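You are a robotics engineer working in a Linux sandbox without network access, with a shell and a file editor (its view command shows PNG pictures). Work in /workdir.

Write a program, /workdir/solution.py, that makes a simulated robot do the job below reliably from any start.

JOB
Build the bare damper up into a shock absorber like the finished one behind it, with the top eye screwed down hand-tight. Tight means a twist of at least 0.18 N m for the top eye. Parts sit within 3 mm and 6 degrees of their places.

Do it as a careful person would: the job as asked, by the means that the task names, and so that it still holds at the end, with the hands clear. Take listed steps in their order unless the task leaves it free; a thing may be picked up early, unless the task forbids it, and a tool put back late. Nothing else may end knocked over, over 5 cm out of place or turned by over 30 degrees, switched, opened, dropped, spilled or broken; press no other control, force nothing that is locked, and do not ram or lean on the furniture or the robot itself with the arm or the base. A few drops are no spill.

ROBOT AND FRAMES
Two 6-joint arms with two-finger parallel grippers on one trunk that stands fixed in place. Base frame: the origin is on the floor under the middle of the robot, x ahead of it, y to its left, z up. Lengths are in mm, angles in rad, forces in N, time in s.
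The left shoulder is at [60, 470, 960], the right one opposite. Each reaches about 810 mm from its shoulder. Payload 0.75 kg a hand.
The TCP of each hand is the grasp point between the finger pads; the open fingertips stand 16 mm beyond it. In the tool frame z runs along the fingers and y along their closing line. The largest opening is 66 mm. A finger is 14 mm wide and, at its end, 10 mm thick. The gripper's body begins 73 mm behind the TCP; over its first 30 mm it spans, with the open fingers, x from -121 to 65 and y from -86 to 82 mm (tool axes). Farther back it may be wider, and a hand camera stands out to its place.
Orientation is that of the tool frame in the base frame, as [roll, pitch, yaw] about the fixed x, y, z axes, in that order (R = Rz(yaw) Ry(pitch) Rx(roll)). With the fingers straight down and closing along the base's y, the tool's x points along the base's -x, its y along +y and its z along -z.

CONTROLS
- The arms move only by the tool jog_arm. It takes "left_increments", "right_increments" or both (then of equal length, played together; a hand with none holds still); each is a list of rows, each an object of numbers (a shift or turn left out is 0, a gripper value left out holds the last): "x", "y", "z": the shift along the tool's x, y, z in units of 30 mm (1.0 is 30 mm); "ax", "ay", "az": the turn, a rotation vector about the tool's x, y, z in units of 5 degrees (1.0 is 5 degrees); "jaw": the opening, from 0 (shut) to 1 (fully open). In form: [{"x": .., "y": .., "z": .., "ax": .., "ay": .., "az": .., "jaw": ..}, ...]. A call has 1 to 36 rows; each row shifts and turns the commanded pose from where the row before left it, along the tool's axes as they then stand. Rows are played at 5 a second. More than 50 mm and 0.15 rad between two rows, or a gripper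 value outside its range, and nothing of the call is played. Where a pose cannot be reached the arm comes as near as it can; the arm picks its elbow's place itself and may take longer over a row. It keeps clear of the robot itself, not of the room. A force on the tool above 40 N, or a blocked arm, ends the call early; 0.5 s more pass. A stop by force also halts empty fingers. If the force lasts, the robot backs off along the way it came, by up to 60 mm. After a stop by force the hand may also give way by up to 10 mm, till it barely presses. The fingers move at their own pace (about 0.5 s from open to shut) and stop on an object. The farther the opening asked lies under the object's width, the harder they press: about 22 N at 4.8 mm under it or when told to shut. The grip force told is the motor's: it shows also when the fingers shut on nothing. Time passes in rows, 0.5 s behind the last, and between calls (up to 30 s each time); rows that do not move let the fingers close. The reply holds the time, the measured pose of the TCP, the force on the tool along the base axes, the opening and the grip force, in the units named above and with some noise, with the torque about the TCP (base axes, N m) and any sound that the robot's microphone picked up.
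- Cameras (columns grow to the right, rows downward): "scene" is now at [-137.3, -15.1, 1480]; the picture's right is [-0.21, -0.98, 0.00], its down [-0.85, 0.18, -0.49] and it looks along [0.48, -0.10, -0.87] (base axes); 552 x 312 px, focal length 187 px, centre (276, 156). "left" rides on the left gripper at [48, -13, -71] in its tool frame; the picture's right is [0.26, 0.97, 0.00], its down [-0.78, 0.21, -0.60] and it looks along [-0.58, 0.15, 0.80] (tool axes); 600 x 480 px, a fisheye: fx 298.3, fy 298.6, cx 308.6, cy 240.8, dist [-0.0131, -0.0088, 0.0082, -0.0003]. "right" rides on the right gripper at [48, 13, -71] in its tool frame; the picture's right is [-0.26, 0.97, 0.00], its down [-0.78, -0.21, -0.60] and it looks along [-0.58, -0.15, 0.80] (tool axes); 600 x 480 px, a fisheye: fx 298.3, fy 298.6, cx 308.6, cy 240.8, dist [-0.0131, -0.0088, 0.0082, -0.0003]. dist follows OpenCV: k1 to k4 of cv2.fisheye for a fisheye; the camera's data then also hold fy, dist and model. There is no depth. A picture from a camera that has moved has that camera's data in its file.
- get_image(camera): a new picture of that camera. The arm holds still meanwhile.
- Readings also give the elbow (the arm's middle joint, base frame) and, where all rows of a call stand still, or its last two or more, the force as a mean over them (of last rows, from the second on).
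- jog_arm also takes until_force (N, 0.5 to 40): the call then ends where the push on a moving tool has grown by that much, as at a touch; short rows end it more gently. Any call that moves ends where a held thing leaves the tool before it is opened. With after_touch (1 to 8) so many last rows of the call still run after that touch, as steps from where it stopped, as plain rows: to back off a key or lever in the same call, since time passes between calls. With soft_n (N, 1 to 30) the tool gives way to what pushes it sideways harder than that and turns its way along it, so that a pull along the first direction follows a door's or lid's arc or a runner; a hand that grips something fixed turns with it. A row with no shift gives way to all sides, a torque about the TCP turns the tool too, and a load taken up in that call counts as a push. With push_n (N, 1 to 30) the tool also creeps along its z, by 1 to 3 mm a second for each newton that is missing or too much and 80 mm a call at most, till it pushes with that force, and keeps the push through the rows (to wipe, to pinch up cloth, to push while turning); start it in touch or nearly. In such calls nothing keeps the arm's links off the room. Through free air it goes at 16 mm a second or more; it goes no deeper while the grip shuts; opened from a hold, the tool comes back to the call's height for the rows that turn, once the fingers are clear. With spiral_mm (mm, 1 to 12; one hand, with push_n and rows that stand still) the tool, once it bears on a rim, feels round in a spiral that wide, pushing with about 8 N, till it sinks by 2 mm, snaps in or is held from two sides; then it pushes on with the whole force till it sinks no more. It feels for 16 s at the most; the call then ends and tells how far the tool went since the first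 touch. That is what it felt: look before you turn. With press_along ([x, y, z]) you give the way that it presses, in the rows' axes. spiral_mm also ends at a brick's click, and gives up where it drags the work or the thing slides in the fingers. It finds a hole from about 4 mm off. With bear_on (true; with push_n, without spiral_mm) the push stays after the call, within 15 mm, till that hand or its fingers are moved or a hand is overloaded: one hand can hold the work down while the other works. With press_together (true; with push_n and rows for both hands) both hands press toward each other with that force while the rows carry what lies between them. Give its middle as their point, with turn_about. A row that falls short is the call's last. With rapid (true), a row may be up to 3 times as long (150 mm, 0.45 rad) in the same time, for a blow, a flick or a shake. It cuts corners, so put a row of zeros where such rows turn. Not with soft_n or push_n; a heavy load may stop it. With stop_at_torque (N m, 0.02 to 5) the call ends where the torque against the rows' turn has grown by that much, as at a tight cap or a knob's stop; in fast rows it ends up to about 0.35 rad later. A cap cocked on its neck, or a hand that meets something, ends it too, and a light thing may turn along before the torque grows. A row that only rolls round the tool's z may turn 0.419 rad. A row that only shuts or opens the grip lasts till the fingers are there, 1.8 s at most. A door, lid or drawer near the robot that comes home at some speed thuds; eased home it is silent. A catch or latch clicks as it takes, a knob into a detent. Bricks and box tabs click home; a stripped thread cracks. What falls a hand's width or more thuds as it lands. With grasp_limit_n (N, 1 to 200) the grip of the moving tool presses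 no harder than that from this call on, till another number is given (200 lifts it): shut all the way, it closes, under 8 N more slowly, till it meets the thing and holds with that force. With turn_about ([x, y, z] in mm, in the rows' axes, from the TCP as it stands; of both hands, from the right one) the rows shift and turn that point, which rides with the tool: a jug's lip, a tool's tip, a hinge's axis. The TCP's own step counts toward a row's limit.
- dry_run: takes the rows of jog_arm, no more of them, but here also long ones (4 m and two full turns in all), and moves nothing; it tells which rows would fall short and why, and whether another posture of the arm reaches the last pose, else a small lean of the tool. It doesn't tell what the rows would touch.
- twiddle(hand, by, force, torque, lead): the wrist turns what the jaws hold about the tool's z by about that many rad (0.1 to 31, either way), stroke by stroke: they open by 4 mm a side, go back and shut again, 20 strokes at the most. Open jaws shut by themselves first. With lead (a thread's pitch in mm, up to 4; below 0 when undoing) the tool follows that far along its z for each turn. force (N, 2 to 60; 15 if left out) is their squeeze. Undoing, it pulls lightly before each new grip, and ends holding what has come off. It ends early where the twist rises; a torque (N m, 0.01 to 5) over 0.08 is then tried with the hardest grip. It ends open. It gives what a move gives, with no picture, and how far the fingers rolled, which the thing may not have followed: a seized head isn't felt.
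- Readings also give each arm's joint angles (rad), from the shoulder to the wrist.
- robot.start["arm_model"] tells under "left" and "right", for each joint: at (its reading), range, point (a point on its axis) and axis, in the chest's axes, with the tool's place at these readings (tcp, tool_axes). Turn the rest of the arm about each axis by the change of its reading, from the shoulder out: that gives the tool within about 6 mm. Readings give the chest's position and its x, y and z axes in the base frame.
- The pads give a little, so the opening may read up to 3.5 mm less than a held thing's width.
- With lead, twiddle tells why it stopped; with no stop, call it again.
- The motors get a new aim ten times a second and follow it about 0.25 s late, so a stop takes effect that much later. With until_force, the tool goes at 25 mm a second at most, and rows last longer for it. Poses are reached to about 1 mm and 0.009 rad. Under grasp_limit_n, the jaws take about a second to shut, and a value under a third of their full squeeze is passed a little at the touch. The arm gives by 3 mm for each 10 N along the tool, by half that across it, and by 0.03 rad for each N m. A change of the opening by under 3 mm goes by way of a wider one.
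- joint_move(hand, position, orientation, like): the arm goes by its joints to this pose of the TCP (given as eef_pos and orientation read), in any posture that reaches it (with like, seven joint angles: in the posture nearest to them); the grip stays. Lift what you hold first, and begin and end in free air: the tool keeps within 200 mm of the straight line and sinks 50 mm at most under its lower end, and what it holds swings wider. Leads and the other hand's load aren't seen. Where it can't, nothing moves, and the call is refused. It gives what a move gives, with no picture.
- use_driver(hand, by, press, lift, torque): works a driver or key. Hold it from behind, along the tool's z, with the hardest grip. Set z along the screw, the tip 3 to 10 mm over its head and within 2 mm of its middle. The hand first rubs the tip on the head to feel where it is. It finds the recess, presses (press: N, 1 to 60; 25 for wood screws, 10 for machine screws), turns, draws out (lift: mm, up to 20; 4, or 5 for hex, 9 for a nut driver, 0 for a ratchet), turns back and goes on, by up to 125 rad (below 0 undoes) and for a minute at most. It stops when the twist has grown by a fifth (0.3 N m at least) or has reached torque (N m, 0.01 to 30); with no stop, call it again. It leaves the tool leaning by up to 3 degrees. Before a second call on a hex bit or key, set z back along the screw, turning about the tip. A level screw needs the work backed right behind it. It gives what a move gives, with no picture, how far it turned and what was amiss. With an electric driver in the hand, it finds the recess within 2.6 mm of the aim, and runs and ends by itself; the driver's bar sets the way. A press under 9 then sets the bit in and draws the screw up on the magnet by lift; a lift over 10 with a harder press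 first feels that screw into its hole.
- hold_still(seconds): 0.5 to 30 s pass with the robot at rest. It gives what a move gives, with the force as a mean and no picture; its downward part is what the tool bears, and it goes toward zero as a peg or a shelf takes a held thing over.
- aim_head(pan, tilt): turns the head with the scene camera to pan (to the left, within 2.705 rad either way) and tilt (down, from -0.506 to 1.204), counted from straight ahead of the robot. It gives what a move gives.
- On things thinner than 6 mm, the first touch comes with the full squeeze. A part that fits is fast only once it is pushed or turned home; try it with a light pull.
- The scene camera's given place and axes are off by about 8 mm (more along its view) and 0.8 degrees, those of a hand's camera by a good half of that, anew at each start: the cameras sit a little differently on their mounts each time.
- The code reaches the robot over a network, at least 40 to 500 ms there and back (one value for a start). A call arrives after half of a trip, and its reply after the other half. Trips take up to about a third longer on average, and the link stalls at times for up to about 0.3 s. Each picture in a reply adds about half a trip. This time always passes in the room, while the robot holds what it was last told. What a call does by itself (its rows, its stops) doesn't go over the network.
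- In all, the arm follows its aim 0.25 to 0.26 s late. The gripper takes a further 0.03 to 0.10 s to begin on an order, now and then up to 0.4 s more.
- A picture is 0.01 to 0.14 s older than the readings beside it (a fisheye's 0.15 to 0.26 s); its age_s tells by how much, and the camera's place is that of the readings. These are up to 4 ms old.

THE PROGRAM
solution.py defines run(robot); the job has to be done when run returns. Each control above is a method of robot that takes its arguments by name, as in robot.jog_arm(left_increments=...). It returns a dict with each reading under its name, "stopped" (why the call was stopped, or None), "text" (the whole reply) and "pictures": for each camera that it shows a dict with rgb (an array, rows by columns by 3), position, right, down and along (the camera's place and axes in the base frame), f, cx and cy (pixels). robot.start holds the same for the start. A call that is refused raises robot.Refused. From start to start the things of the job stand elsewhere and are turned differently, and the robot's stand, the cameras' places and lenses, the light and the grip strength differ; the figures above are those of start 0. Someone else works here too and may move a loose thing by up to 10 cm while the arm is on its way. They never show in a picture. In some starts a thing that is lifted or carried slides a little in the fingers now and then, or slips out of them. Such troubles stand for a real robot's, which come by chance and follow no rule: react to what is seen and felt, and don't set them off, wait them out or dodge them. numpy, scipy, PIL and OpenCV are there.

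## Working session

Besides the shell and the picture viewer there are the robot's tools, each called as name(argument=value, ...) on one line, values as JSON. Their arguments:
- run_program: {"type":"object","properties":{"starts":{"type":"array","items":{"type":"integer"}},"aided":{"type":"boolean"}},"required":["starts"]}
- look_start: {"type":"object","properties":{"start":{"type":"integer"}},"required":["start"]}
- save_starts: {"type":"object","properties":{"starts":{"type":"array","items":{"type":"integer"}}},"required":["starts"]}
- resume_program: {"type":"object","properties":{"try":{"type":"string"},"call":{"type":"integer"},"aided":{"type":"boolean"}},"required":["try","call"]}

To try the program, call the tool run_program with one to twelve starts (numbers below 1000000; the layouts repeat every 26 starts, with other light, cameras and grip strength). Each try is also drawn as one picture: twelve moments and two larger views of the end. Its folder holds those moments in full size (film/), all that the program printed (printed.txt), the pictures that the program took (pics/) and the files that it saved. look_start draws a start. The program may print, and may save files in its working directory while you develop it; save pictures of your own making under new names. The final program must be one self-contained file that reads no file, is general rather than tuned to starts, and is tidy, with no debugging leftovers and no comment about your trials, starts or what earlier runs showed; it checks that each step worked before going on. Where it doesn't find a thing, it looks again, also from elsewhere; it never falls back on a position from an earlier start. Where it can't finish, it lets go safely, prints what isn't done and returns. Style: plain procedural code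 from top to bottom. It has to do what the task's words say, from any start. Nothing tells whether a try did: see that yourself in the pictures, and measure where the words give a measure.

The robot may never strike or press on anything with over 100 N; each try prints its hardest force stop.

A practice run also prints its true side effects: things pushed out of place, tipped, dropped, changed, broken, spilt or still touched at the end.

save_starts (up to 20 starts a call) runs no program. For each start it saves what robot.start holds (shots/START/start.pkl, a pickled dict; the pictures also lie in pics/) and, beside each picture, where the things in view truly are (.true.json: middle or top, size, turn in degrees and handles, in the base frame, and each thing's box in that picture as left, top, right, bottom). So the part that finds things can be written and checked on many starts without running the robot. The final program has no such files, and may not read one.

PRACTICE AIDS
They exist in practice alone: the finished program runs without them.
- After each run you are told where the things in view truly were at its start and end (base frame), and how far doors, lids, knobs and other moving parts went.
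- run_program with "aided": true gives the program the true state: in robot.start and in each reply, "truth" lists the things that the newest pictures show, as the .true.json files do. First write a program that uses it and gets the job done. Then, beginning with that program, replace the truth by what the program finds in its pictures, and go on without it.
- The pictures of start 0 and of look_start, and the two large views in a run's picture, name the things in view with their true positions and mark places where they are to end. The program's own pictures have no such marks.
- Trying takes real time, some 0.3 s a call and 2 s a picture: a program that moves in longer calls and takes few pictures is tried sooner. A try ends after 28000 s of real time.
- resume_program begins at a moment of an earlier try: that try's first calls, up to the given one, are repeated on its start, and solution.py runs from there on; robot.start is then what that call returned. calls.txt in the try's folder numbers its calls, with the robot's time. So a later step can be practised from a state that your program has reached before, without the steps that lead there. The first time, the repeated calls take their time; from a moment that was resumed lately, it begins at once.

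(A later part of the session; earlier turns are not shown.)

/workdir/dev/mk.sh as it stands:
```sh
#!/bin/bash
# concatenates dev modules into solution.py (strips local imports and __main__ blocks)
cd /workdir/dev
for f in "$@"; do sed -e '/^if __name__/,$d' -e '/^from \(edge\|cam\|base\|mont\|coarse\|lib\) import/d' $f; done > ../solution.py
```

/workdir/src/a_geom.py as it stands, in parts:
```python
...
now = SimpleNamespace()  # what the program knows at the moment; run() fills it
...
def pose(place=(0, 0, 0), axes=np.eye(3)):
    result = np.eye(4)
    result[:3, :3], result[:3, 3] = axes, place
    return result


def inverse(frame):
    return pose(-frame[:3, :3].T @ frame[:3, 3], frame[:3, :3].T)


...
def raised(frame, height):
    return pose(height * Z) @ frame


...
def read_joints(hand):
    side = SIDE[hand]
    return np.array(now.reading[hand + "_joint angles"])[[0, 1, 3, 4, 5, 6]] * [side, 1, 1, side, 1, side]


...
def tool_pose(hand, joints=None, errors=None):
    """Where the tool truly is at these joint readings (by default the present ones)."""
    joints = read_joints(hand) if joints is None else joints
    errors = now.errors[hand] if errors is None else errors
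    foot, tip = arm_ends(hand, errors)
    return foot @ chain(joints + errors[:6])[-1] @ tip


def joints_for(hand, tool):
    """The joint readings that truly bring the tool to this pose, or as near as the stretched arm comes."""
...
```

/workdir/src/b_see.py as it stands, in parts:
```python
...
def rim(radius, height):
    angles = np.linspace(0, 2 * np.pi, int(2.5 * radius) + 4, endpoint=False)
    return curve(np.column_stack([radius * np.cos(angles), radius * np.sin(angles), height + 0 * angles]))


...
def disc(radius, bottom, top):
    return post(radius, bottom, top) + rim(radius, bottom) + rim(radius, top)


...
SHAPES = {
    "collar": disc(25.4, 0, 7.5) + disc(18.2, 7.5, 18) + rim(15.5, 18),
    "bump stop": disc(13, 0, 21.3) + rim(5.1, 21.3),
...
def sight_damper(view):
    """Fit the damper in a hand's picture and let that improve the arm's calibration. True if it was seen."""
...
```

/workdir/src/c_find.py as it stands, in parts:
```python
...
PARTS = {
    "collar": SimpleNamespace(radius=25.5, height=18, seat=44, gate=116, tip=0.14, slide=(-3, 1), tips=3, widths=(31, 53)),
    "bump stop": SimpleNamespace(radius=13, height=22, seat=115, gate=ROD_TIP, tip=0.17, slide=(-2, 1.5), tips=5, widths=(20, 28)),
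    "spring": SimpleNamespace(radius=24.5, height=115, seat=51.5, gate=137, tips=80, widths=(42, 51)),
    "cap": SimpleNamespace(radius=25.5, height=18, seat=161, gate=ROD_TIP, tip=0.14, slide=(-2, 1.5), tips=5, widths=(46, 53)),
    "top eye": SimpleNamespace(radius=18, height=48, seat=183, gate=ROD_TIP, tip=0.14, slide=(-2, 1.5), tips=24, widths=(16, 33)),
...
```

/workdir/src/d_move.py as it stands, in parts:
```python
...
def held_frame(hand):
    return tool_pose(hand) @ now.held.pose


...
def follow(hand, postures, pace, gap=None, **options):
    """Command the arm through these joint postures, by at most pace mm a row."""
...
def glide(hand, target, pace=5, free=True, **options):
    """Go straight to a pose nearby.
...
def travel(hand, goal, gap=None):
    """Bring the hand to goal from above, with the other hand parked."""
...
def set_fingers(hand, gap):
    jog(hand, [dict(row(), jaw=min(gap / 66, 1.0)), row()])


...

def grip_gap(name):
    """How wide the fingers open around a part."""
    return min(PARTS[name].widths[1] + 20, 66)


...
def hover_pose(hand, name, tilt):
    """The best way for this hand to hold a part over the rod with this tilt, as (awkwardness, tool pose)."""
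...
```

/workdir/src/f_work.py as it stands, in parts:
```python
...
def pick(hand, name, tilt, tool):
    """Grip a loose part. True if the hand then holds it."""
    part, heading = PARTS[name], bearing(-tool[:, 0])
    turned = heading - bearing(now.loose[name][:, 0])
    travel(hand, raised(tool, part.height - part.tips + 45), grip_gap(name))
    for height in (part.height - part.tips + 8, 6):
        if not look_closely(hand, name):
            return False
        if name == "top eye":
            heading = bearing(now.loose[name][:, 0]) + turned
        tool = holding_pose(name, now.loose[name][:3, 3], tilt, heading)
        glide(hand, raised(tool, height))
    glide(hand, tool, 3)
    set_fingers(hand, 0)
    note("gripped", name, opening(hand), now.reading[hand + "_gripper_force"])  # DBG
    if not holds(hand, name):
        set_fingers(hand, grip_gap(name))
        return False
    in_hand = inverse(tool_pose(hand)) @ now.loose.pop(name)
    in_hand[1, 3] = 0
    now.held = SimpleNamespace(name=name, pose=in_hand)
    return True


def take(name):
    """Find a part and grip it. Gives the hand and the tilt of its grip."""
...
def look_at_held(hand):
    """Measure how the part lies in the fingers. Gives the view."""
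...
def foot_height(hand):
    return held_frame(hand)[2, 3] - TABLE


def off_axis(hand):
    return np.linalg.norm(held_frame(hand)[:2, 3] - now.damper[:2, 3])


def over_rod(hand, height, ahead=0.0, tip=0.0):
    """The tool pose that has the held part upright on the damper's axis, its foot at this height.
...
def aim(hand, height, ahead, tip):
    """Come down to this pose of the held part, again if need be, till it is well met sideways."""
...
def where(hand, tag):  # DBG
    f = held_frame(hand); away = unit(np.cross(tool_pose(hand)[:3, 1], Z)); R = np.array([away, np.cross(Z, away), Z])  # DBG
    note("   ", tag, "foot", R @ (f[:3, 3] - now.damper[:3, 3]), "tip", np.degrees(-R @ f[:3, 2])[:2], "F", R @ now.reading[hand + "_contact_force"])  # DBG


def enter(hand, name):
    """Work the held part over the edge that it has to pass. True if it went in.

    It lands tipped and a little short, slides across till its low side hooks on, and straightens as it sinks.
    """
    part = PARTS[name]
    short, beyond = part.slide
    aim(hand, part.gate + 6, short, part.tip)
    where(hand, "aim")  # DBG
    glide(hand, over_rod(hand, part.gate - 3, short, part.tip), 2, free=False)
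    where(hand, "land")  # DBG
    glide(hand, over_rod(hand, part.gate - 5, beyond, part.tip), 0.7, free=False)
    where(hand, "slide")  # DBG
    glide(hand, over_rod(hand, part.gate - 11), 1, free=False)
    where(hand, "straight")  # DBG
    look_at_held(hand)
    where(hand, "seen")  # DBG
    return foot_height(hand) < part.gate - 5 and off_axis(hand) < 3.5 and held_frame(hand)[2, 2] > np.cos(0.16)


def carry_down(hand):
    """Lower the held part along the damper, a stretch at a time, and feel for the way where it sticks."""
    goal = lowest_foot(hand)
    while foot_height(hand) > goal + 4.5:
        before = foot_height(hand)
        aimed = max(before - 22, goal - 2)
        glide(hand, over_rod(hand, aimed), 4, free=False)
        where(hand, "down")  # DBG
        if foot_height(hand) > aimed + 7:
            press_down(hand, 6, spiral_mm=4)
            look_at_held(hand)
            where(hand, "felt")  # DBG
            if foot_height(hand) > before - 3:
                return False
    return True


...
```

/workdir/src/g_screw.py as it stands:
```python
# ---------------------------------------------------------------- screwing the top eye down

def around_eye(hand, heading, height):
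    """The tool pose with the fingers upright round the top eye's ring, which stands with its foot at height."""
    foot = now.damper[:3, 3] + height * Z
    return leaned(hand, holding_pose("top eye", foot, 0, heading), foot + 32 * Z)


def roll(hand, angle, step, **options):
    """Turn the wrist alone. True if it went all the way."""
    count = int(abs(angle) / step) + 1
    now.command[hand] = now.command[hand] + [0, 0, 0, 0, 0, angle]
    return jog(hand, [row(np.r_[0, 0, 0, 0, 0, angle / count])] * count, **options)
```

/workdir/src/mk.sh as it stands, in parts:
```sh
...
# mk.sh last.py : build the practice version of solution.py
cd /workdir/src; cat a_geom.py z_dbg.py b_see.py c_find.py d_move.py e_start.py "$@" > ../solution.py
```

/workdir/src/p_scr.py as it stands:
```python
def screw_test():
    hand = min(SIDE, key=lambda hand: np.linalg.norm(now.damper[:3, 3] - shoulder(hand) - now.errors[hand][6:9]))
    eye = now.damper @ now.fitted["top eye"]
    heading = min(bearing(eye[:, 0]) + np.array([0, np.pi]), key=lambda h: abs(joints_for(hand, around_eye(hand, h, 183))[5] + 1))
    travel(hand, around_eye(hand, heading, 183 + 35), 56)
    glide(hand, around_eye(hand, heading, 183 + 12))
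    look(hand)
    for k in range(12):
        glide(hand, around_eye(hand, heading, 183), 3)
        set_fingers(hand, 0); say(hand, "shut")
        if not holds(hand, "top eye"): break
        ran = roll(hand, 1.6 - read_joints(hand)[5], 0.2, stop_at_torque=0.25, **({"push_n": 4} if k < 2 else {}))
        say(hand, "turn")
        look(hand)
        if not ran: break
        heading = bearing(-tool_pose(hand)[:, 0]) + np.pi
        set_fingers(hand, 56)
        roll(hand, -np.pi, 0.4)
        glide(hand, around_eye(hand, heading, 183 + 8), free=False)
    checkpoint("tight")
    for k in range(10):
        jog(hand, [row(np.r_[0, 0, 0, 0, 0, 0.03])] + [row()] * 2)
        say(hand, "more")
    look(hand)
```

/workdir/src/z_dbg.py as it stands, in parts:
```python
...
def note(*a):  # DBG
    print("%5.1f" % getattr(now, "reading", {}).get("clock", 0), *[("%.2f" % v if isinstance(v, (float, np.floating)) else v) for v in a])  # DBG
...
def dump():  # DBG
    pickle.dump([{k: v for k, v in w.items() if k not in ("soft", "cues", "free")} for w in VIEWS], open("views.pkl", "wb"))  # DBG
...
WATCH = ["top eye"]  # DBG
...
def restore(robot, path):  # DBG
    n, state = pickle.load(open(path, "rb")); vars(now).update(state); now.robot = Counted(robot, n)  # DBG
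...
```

View /tmp/m.png

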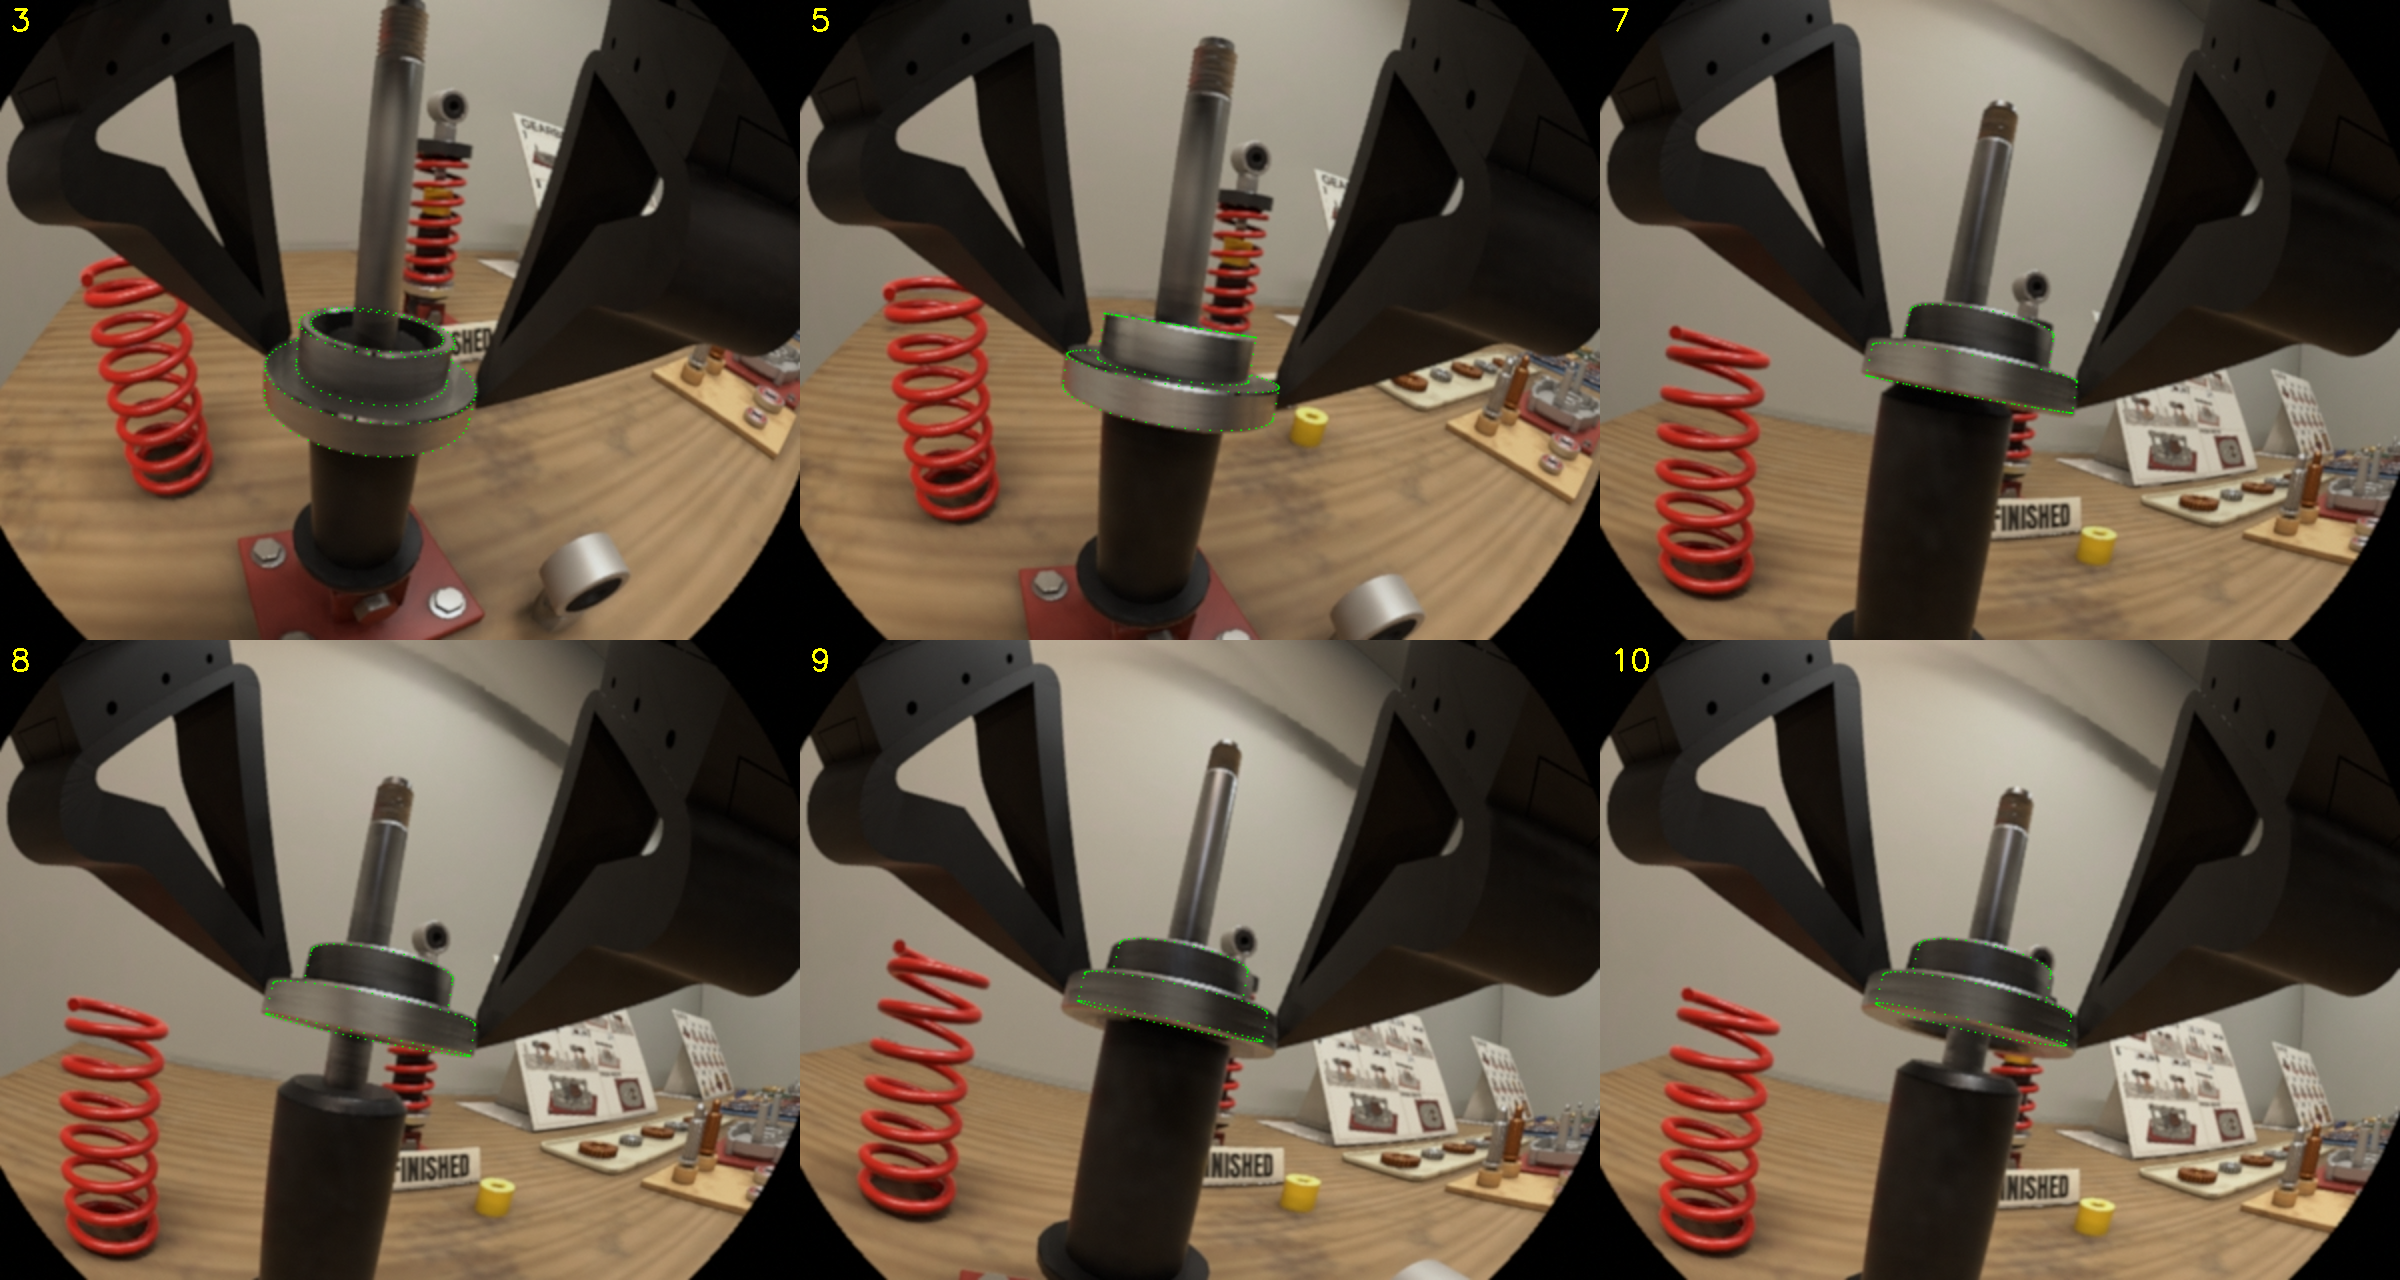

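```bash
cd /workdir/src; cp f_work.py ../dev/f_work_tiltslide.py; python3 - <<'E'
s=open('f_work.py').read()
def rep(a,b):
    global s
    assert s.count(a)>=1,a
    s=s.replace(a,b)
a=s.index('def enter('); b=s.index('def carry_down(')
s=s[:a]+'''def wiggle_down(hand, height, size=0.016):
    """Sink slowly till the held part's foot would be at this height, while the wrist swings it in small circles."""
    start, end = now.command[hand], joints_for(hand, over_rod(hand, height))
    end += now.command[hand] - read_joints(hand)
    shares = np.linspace(0, 1, 35)[1:]
    phases, sizes = np.arange(len(shares)) * np.pi / 3, size * np.minimum(np.minimum(shares, 1 - shares) * 8, 1)
    postures = start + shares[:, None] * (end - start)
    postures[:, 3:5] += sizes[:, None] * np.column_stack([np.cos(phases), np.sin(phases)])
    follow(hand, list(postures), 25)


def enter(hand, name, size=0.016):
    """Work the held part over the edge that it has to pass. True if it went in."""
    part = PARTS[name]
    aim(hand, part.gate + 3, 0, 0)
    where(hand, "aim")  # DBG
    wiggle_down(hand, part.gate - 9, size)
    where(hand, "wiggled")  # DBG
    look_at_held(hand)
    where(hand, "seen")  # DBG
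    return foot_height(hand) < part.gate - 4.5 and off_axis(hand) < 3.5 and held_frame(hand)[2, 2] > np.cos(0.12)


def put_down(hand):
    """Stand the held part back where it was taken."""
    held = now.held
    travel(hand, raised(held.taken_at, 20))
    glide(hand, raised(held.taken_at, -2), 3, free=False)
    now.held, now.loose[held.name] = None, held.stood_at
    set_fingers(hand, grip_gap(held.name))


'''+s[b:]
rep('''    in_hand = inverse(tool_pose(hand)) @ now.loose.pop(name)
    in_hand[1, 3] = 0
    now.held = SimpleNamespace(name=name, pose=in_hand)
''','''    now.held = SimpleNamespace(name=name, taken_at=tool_pose(hand), stood_at=now.loose.pop(name))
    now.held.pose = inverse(now.held.taken_at) @ now.held.stood_at
    now.held.pose[1, 3] = 0
''')
rep("    glide(hand, tool, 3)\n","    glide(hand, tool, 3, free=False)\n")
open('f_work.py','w').write(s)
s=open('c_find.py').read()
rep("tips=3,","tips=-1,")
open('c_find.py','w').write(s)
s=open('d_move.py').read()
rep("axes)\n\n\ndef grip_gap","axes)\n\n\ndef grip_gap")
open('d_move.py','w').write(s)
s=open('b_see.py').read()
rep('disc(18.2, 7.5, 18) + rim(15.5, 18)','disc(18.2, 7.5, 18) + rim(15.5, 18) + rim(15.5, 0)')
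open('b_see.py','w').write(s)
E
cat > p_ins.py <<'E'
def run(robot):
    restore(robot, "/workdir/runs/017_start10/state_collar.pkl"); WATCH[0] = "collar"
    try:
        name = "collar"
        for k in range(12):
            if not now.held:
                hand, tilt = take(name); first = now.held.pose
                travel(hand, hover_pose(hand, name, tilt)[1])
                sight_damper(look_at_held(hand))
                glide(hand, over_rod(hand, 135), 8)
                sight_damper(look_at_held(hand))
            a = k * 2.4; now.inject = 1.3 * np.array([np.cos(a), np.sin(a), 0])
            size = 0.016 if k < 8 else 0
            note("TRIAL", name, k, size, enter(hand, name, size))
            now.inject = np.zeros(3)
            glide(hand, raised(tool_pose(hand), PARTS[name].gate + 16 - foot_height(hand)), free=False)
            if now.held.pose[:3, 2] @ first[:3, 2] < np.cos(0.17): put_down(hand)
    finally:
        dump()
E
./mk.sh f_work.py g_screw.py p_lib.py p_scr.py p_ins.py
```

```text
(no output)
```

resume_program(try="017_start10", call=23, aided=true)

```text
start 10: the program ran to its end; ended at 363 s after 97 calls; force stops 0; side effects: sh collar is still touched; picture: runs/020_start10/film.png
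truly, at the start (base frame, mm): spring collar middle [596.0, 116.0, 739.0], turned 11.0 degrees; yellow bump stop middle [494.0, -172.0, 741.0], turned -109.0 degrees; red shock spring middle [472.0, 72.0, 787.0], turned -57.0 degrees; black spring cap middle [316.0, 64.0, 739.0], turned -138.0 degrees; top eye middle [332.0, -72.0, 754.0], turned -108.0 degrees; silver gear shaft middle [420.0, -365.0, 777.0], turned 90.0 degrees; small red-sealed bearing middle [335.0, -365.0, 742.0], turned 90.0 degrees; brown gear shaft middle [420.0, -429.0, 777.0], turned 90.0 degrees; shaft block middle [375.0, -397.0, 742.0], turned -90.0 degrees; large red-sealed bearing middle [335.0, -429.0, 744.0], turned 90.0 degrees
truly, at the end (base frame, mm): spring collar middle [382.0, -2.0, 869.0], turned 6.0 degrees; yellow bump stop middle [494.0, -172.0, 741.0], turned -109.0 degrees; red shock spring middle [472.0, 72.0, 787.0], turned -57.0 degrees; black spring cap middle [316.0, 64.0, 739.0], turned -138.0 degrees; top eye middle [332.0, -72.0, 754.0], turned -108.0 degrees; brown gear shaft middle [420.0, -429.0, 777.0], turned 90.0 degrees; silver gear shaft middle [420.0, -365.0, 777.0], turned 90.0 degrees; large red-sealed bearing middle [335.0, -429.0, 744.0], turned 90.0 degrees; small red-sealed bearing middle [335.0, -365.0, 742.0], turned 90.0 degrees; shaft block middle [375.0, -397.0, 742.0], turned -90.0 degrees; medium brown gear middle [545.0, -385.0, 740.0], turned -120.0 degrees; small silver gear middle [545.0, -470.0, 740.0], turned 70.0 degrees
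-0.79   0.2  106.35] tip [-0.15  0.01] F [-2.44  2.5   1.8 ]
254.2 TRIAL collar 8 0 True
261.8 aimed [-1.57 -0.99]
266.9 aimed [ 0.23 -0.5 ]
266.9     aim foot [ -0.83  -0.5  118.3 ] tip [0.06 0.13] F [-2.31  1.54  2.1 ]
274.6     wiggled foot [  0.02  -1.53 112.47] tip [0.6  0.17] F [-2.51  1.64  7.7 ]
274.6   truth [('collar', [380.0, -1.0, 849.0], 32.0, 2)]
274.6 picture 13 left
274.6 in hand collar [-0.04  0.25 -0.01  1.87  1.4   0.07] [ 7.55  0.21 16.03] 0.56 49.70
274.6     seen foot [ -0.19  -1.38 112.46] tip [-1.7   0.52] F [-2.51  1.64  7.7 ]
274.6 TRIAL collar 9 0 False
282.1 aimed [ 0.29 -0.33]
282.1     aim foot [  1.49  -0.87 117.9 ] tip [0.11 0.32] F [0.83 0.95 2.6 ]
289.7     wiggled foot [  2.44  -0.7  110.96] tip [ 0.5  -0.04] F [-1.2   3.01  8.6 ]
289.7   truth [('collar', [382.0, -3.0, 849.0], 33.0, 8)]
289.7 picture 14 left
289.7 in hand collar [-0.53  0.64  0.13  6.4   5.84  0.04] [ 8.16  0.3  15.46] 0.55 49.70
289.7     seen foot [  1.61  -0.61 111.09] tip [-8.12  0.43] F [-1.2   3.01  8.6 ]
289.7 TRIAL collar 10 0 False
293.5   route left 975 30.71
309.3 === plan collar 1.85 left 22.00 -48.00
309.3   route left 875 49.53
314.5   truth [('collar', [599.0, 114.0, 739.0], 16.0, 0)]
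314.5 picture 15 left
314.5 close look collar [ 4.28 -2.15  0.73  0.01  0.09  1.07] 0.72
319.0   truth [('collar', [599.0, 114.0, 739.0], 16.0, 0)]
319.0 picture 16 left
319.0 close look collar [-0.46  1.02 -0.42 -0.06  0.17  2.51] 0.63
326.1 gripped collar 49.90 21.30
326.1   route left 950 33.39
333.0   truth [('collar', [377.0, 0.0, 942.0], 8.0, 3)]
333.0 picture 17 left
333.0 in hand collar [ 1.25 -0.95 -3.49 -3.81 -3.5  -0.06] [ 8.59  0.29 18.18] 0.57 49.90
333.0 damper left 0.69 [-0.66 -0.64 -2.77 -0.06 -0.03  0.01]
337.4   truth [('collar', [376.0, 2.0, 863.0], 7.0, 2)]
337.4 picture 18 left
337.4 in hand collar [-0.13  0.15  0.01  0.5   0.05  0.13] [ 8.78  0.29 18.1 ] 0.55 49.90
337.4 damper left 0.67 [ 0.02 -0.28  0.63 -0.34 -0.27 -0.01]
341.5 aimed [-4.55 -0.77]
346.8 aimed [-3.31 -0.26]
352.0 aimed [-2.7  -0.31]
352.0     aim foot [ -2.01  -1.48 115.14] tip [-0.5 -0.1] F [ 3.42 -0.36  2.2 ]
359.7     wiggled foot [ -0.63   0.15 108.46] tip [-0.2  0. ] F [-2.03 -0.63  2.4 ]
359.7   truth [('collar', [380.0, 0.0, 844.0], 6.0, 1)]
359.7 picture 19 left
359.7 in hand collar [-0.07 -0.14 -0.32  0.09  0.62  0.08] [ 8.82  0.15 18.43] 0.58 49.90
359.7     seen foot [ -0.58  -0.   108.14] tip [-0.68 -0.4 ] F [-2.03 -0.63  2.4 ]
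359.7 TRIAL collar 11 0 True
```

```bash
cd /workdir; grep -v "picture\|route\|candidate\|aimed" runs/020_start10/printed.txt | cut -c1-120 | head -100
```

```text
 75.4 === plan collar 2.40 left 32.00 -48.00
 87.6   truth [('collar', [596.0, 116.0, 739.0], 11.0, 0)]
 87.6 close look collar [-4.08  0.76  2.26 -0.02  0.06 -1.35] 0.69
 91.4   truth [('collar', [596.0, 116.0, 739.0], 11.0, 0)]
 91.4 close look collar [-0.61 -0.35  0.48 -0.08  0.17 -2.23] 0.59
 96.4 gripped collar 50.00 21.10
103.9   truth [('collar', [383.0, -1.0, 948.0], 25.0, 0)]
103.9 in hand collar [ 0.68 -0.53  0.55 -0.46  0.61  0.05] [ 7.55  0.1  15.93] 0.60 50.00
103.9 damper left 0.67 [-1.9  -0.49 -1.34 -0.2   0.14 -0.24]
108.3   truth [('collar', [381.0, -1.0, 871.0], 26.0, 1)]
108.3 in hand collar [ 0.07 -0.07 -0.04 -0.52 -0.21  0.02] [ 7.48  0.1  16.01] 0.57 50.00
108.3 damper left 0.66 [ 0.88  0.56  0.37 -0.13 -0.26 -0.02]
112.8     aim foot [  1.7    0.22 118.58] tip [0.12 0.06] F [ 0.5  -0.75  2.3 ]
120.4     wiggled foot [ -0.95  -0.93 103.78] tip [-0.29 -0.14] F [-1.58  0.39  1.6 ]
120.4   truth [('collar', [380.0, -1.0, 841.0], 26.0, 1)]
120.4 in hand collar [-0.1   0.   -0.03  0.69  0.67 -0.  ] [ 7.56  0.03 16.01] 0.58 50.00
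120.4     seen foot [ -1.02  -1.   103.74] tip [-1.25 -0.12] F [-1.58  0.39  1.6 ]
120.4 TRIAL collar 0 0.02 True
127.9     aim foot [ -0.17   1.1  117.81] tip [0.23 0.06] F [1.61 0.09 2.7 ]
135.5     wiggled foot [ -2.17   0.66 107.42] tip [0.08 0.25] F [-3.89  2.83  0.9 ]
135.5   truth [('collar', [379.0, 1.0, 845.0], 29.0, 8)]
135.5 in hand collar [ 0.76 -0.61 -0.07 -4.59 -5.53 -0.1 ] [ 6.78  0.13 16.59] 0.61 49.80
135.5     seen foot [ -1.2    0.76 107.35] tip [7.22 0.84] F [-3.89  2.83  0.9 ]
135.5 TRIAL collar 1 0.02 False
148.8     aim foot [ -0.22  -1.64 118.77] tip [-0.15 -0.16] F [-0.85  0.41  2.3 ]
156.5     wiggled foot [ -0.99  -0.63 106.23] tip [-0.14  0.18] F [ 0.28 -0.06  1.7 ]
156.5   truth [('collar', [380.0, -1.0, 844.0], 30.0, 3)]
156.5 in hand collar [-0.39  0.35 -0.01  2.26  2.53  0.05] [ 7.26  0.1  16.38] 0.56 49.80
156.5     seen foot [ -1.52  -0.66 106.22] tip [-3.53  0.01] F [ 0.28 -0.06  1.7 ]
156.5 TRIAL collar 2 0.02 True
169.0     aim foot [ -1.18   0.45 119.85] tip [-0.18 -0.12] F [ 0.97 -0.82  3.2 ]
176.7     wiggled foot [ -1.94   0.17 106.47] tip [0.02 0.42] F [-5.91  2.95  1.5 ]
176.7   truth [('collar', [380.0, 1.0, 843.0], 31.0, 2)]
176.7 in hand collar [-0.1  -0.07  0.05 -0.15  0.39  0.02] [ 7.26 -0.02 16.32] 0.59 49.80
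176.7     seen foot [ -1.97   0.05 106.52] tip [-0.16  0.03] F [-5.91  2.95  1.5 ]
176.7 TRIAL collar 3 0.02 True
184.1     aim foot [ -0.52  -0.45 120.14] tip [0.53 0.23] F [ 1.15 -0.35  2.1 ]
191.8     wiggled foot [ -1.76   0.47 107.42] tip [-0.25  0.22] F [-3.34  1.83  3.3 ]
191.8   truth [('collar', [380.0, 1.0, 844.0], 31.0, 4)]
191.8 in hand collar [ 0.45 -0.27  0.03 -2.19 -3.4  -0.03] [ 6.8   0.1  16.54] 0.59 49.80
191.8     seen foot [ -1.25   0.59 107.44] tip [3.7  1.04] F [-3.34  1.83  3.3 ]
191.8 TRIAL collar 4 0.02 True
199.8     aim foot [ -0.06   0.42 118.15] tip [-0.41  0.09] F [-2.74  2.78  1.4 ]
207.4     wiggled foot [ -0.89  -0.62 106.12] tip [-0.34  0.08] F [-2.63  1.44  2.3 ]
207.4   truth [('collar', [380.0, -1.0, 843.0], 31.0, 5)]
207.4 in hand collar [-0.6   0.62  0.09  3.8   4.25  0.08] [ 7.54  0.12 16.09] 0.55 49.80
207.4     seen foot [ -1.75  -0.6  106.22] tip [-6.02 -0.2 ] F [-2.63  1.44  2.3 ]
207.4 TRIAL collar 5 0.02 True
215.7     aim foot [ -1.48   0.32 119.6 ] tip [ 0.15 -0.18] F [-0.72  0.04  2.9 ]
223.3     wiggled foot [ -1.44   0.38 106.41] tip [-0.34  0.07] F [-1.83  1.12  2.4 ]
223.3   truth [('collar', [379.0, 0.0, 843.0], 32.0, 3)]
223.3 in hand collar [ 0.24 -0.32  0.01 -1.71 -1.35 -0.06] [ 7.2   0.07 16.29] 0.60 49.80
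223.3     seen foot [ -1.04   0.32 106.42] tip [ 1.82 -0.21] F [-1.83  1.12  2.4 ]
223.3 TRIAL collar 6 0.02 True
231.0     aim foot [ -0.24  -2.04 118.76] tip [-0.04  0.15] F [-0.22  0.57  2.7 ]
238.7     wiggled foot [ -1.36  -0.16 106.43] tip [-0.31  0.32] F [-5.5   3.35  2.2 ]
238.7   truth [('collar', [380.0, 0.0, 843.0], 32.0, 3)]
238.7 in hand collar [-0.15  0.24 -0.    2.2   2.08  0.02] [ 7.44  0.13 16.16] 0.56 49.80
238.7     seen foot [ -1.63  -0.09 106.42] tip [-3.34  0.42] F [-5.5   3.35  2.2 ]
238.7 TRIAL collar 7 0.02 True
246.5     aim foot [ -0.01   0.69 119.57] tip [ 0.3  -0.07] F [ 1.92 -0.48  1.9 ]
254.2     wiggled foot [ -0.83   0.27 106.28] tip [-0.53  0.11] F [-2.44  2.5   1.8 ]
254.2   truth [('collar', [380.0, 0.0, 843.0], 32.0, 1)]
254.2 in hand collar [-0.02 -0.08  0.07 -0.34 -0.2  -0.02] [ 7.37  0.06 16.12] 0.60 49.80
254.2     seen foot [ -0.79   0.2  106.35] tip [-0.15  0.01] F [-2.44  2.5   1.8 ]
254.2 TRIAL collar 8 0 True
266.9     aim foot [ -0.83  -0.5  118.3 ] tip [0.06 0.13] F [-2.31  1.54  2.1 ]
274.6     wiggled foot [  0.02  -1.53 112.47] tip [0.6  0.17] F [-2.51  1.64  7.7 ]
274.6   truth [('collar', [380.0, -1.0, 849.0], 32.0, 2)]
274.6 in hand collar [-0.04  0.25 -0.01  1.87  1.4   0.07] [ 7.55  0.21 16.03] 0.56 49.70
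274.6     seen foot [ -0.19  -1.38 112.46] tip [-1.7   0.52] F [-2.51  1.64  7.7 ]
274.6 TRIAL collar 9 0 False
282.1     aim foot [  1.49  -0.87 117.9 ] tip [0.11 0.32] F [0.83 0.95 2.6 ]
289.7     wiggled foot [  2.44  -0.7  110.96] tip [ 0.5  -0.04] F [-1.2   3.01  8.6 ]
289.7   truth [('collar', [382.0, -3.0, 849.0], 33.0, 8)]
289.7 in hand collar [-0.53  0.64  0.13  6.4   5.84  0.04] [ 8.16  0.3  15.46] 0.55 49.70
289.7     seen foot [  1.61  -0.61 111.09] tip [-8.12  0.43] F [-1.2   3.01  8.6 ]
289.7 TRIAL collar 10 0 False
309.3 === plan collar 1.85 left 22.00 -48.00
314.5   truth [('collar', [599.0, 114.0, 739.0], 16.0, 0)]
314.5 close look collar [ 4.28 -2.15  0.73  0.01  0.09  1.07] 0.72
319.0   truth [('collar', [599.0, 114.0, 739.0], 16.0, 0)]
319.0 close look collar [-0.46  1.02 -0.42 -0.06  0.17  2.51] 0.63
326.1 gripped collar 49.90 21.30
333.0   truth [('collar', [377.0, 0.0, 942.0], 8.0, 3)]
333.0 in hand collar [ 1.25 -0.95 -3.49 -3.81 -3.5  -0.06] [ 8.59  0.29 18.18] 0.57 49.90
333.0 damper left 0.69 [-0.66 -0.64 -2.77 -0.06 -0.03  0.01]
337.4   truth [('collar', [376.0, 2.0, 863.0], 7.0, 2)]
337.4 in hand collar [-0.13  0.15  0.01  0.5   0.05  0.13] [ 8.78  0.29 18.1 ] 0.55 49.90
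337.4 damper left 0.67 [ 0.02 -0.28  0.63 -0.34 -0.27 -0.01]
352.0     aim foot [ -2.01  -1.48 115.14] tip [-0.5 -0.1] F [ 3.42 -0.36  2.2 ]
359.7     wiggled foot [ -0.63   0.15 108.46] tip [-0.2  0. ] F [-2.03 -0.63  2.4 ]
359.7   truth [('collar', [380.0, 0.0, 844.0], 6.0, 1)]
359.7 in hand collar [-0.07 -0.14 -0.32  0.09  0.62  0.08] [ 8.82  0.15 18.43] 0.58 49.90
359.7     seen foot [ -0.58  -0.   108.14] tip [-0.68 -0.4 ] F [-2.03 -0.63  2.4 ]
359.7 TRIAL collar 11 0 True
```

```bash
cd /workdir; ls; ls src dev; wc -l src/*.py; cat src/mk.sh; cat src/a_geom.py
```

```text
dev
pics
runs
shots
solution.py
src
start0
dev:
ba0.pkl
ba0.py
base.py
cal.pkl
cam.py
coarse.py
dims.py
edge.py
exp1.py
exp2.py
f_work_tiltslide.py
fing.py
fing2.py
hand.py
kin.py
kin2.py
kin3.py
kin4.py
mk.sh
mont.py
poses.pkl
t1.py
t10.py
t11.py
t12.py
t2.py
t3.py
t4.py
t5.py
t6.py
t7.py
t8.py
t9.py
vw.py

src:
a_geom.py
b_see.py
c_find.py
d_move.py
e_start.py
f_work.py
g_screw.py
mk.sh
p_eye.py
p_eye2.py
p_grip.py
p_ins.py
p_lib.py
p_mot.py
p_run.py
p_scr.py
z_dbg.py
  140 src/a_geom.py
  392 src/b_see.py
   71 src/c_find.py
  281 src/d_move.py
   75 src/e_start.py
  246 src/f_work.py
   15 src/g_screw.py
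   39 src/p_eye.py
   15 src/p_eye2.py
   28 src/p_grip.py
   19 src/p_ins.py
   12 src/p_lib.py
   15 src/p_mot.py
   36 src/p_run.py
   25 src/p_scr.py
   36 src/z_dbg.py
 1445 total
#!/bin/bash
# mk.sh last.py : build the practice version of solution.py
cd /workdir/src; cat a_geom.py z_dbg.py b_see.py c_find.py d_move.py e_start.py "$@" > ../solution.py
"""Build the bare damper up into a shock absorber: collar, bump stop, spring, cap and top eye.

Lengths are in mm and angles in rad. Poses are 4 x 4 matrices. The damper is fixed to the table, so it
serves as the landmark against which the joint errors of both arms are measured from their pictures.
"""
from types import SimpleNamespace

import cv2
import numpy as np
from scipy.spatial.transform import Rotation

X, Y, Z = np.eye(3)
TABLE = 730.0
SIDE = {"right": 1, "left": -1}

now = SimpleNamespace()  # what the program knows at the moment; run() fills it


class Unfinished(Exception):
    """A step did not work; the text tells what is amiss."""


class Lost(Unfinished):
    """The held part is no longer between the fingers."""


# ---------------------------------------------------------------- poses

def turn(vector):
    return cv2.Rodrigues(np.array(vector, float))[0]


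def pose(place=(0, 0, 0), axes=np.eye(3)):
    result = np.eye(4)
    result[:3, :3], result[:3, 3] = axes, place
    return result


def inverse(frame):
    return pose(-frame[:3, :3].T @ frame[:3, 3], frame[:3, :3].T)


def carry(frame, points):
    return points @ frame[:3, :3].T + frame[:3, 3]


def nudge(twist):
    """The pose made of a shift and a rotation vector."""
    return pose(twist[:3], turn(twist[3:]))


def twist_of(frame):
    return np.r_[frame[:3, 3], Rotation.from_matrix(frame[:3, :3]).as_rotvec()]


def raised(frame, height):
    return pose(height * Z) @ frame


def leaning(tilt, heading):
    """Tool axes with the fingers down, their tips swung out by tilt toward heading."""
    return turn(heading * Z) @ turn((np.pi - tilt) * Y)


def bearing(vector):
    return np.arctan2(vector[1], vector[0])


def wrapped(angle):
    return (angle + np.pi) % (2 * np.pi) - np.pi


def unit(vectors):
    return vectors / np.maximum(np.linalg.norm(vectors, axis=-1, keepdims=True), 1e-9)


# ---------------------------------------------------------------- the arms

UPPER_ARM, ELBOW_SET, FOREARM, WRIST_TO_TCP = 300.0, 60.0, 300.0, 200.0
LINKS = np.array([0 * Z, UPPER_ARM * Z + ELBOW_SET * X, FOREARM * Z, 0 * Z, 0 * Z, WRIST_TO_TCP * Z])
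JOINT_AXES = (Z, Y, Y, Z, Y, Z)
JOINT_LOW = np.array([-2.9, -1.7, 0.3, -2.0, 0.25, -3.0])
JOINT_HIGH = np.array([2.9, 1.19, 2.9, 2.0, 2.15, 3.0])
# How far an arm may be off: six joint zeros, the shoulder's shift and lean, the tool's shift and lean.
ARM_DOUBT = np.array([0.05] * 6 + [30, 30, 6, 0.008, 0.008] + [1, 1, 1, 0.005, 0.005])


def shoulder(hand):
    return np.array([60.0, -470.0 * SIDE[hand], 960.0])


def read_joints(hand):
    side = SIDE[hand]
    return np.array(now.reading[hand + "_joint angles"])[[0, 1, 3, 4, 5, 6]] * [side, 1, 1, side, 1, side]


def chain(joints):
    """The poses of all links of a faultless arm, from its shoulder."""
    frames = [np.eye(4)]
    for angle, axis, link in zip(joints, JOINT_AXES, LINKS):
        axes = turn(angle * axis)
        frames.append(frames[-1] @ pose(axes @ link, axes))
    return frames


def arm_ends(hand, errors):
    return (pose(shoulder(hand) + errors[6:9], turn([*errors[9:11], 0])),
            pose(errors[11:14], turn([*errors[14:16], 0])))


def tool_pose(hand, joints=None, errors=None):
    """Where the tool truly is at these joint readings (by default the present ones)."""
    joints = read_joints(hand) if joints is None else joints
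    errors = now.errors[hand] if errors is None else errors
    foot, tip = arm_ends(hand, errors)
    return foot @ chain(joints + errors[:6])[-1] @ tip


def joints_for(hand, tool):
    """The joint readings that truly bring the tool to this pose, or as near as the stretched arm comes."""
    foot, tip = arm_ends(hand, now.errors[hand])
    flange = inverse(foot) @ tool @ inverse(tip)
    wrist = flange[:3, 3] - WRIST_TO_TCP * flange[:3, 2]
    upper, crook = np.hypot(UPPER_ARM, ELBOW_SET), np.arctan2(ELBOW_SET, UPPER_ARM)
    bend = np.arccos(np.clip((wrist @ wrist - upper ** 2 - FOREARM ** 2) / (2 * upper * FOREARM), -1, 1))
    slope = np.arctan2(np.hypot(*wrist[:2]), wrist[2])
    slope -= np.arctan2(FOREARM * np.sin(bend), upper + FOREARM * np.cos(bend))
    rest = (turn(bearing(wrist) * Z) @ turn((slope + bend) * Y)).T @ flange[:3, :3]
    joints = [bearing(wrist), slope - crook, bend + crook, bearing(rest[:, 2]),
              np.arccos(np.clip(rest[2, 2], -1, 1)), np.arctan2(rest[2, 1], -rest[2, 0])]
    return wrapped(joints - now.errors[hand][:6])


def slack(hand, tool):
    """By how much (rad) the joint nearest to its limit stays inside it at this pose."""
    joints = joints_for(hand, tool)
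    bend = joints[2] + now.errors[hand][2] - JOINT_LOW[2]
    return min(bend, (joints - JOINT_LOW).min(), (JOINT_HIGH - joints).min())
```

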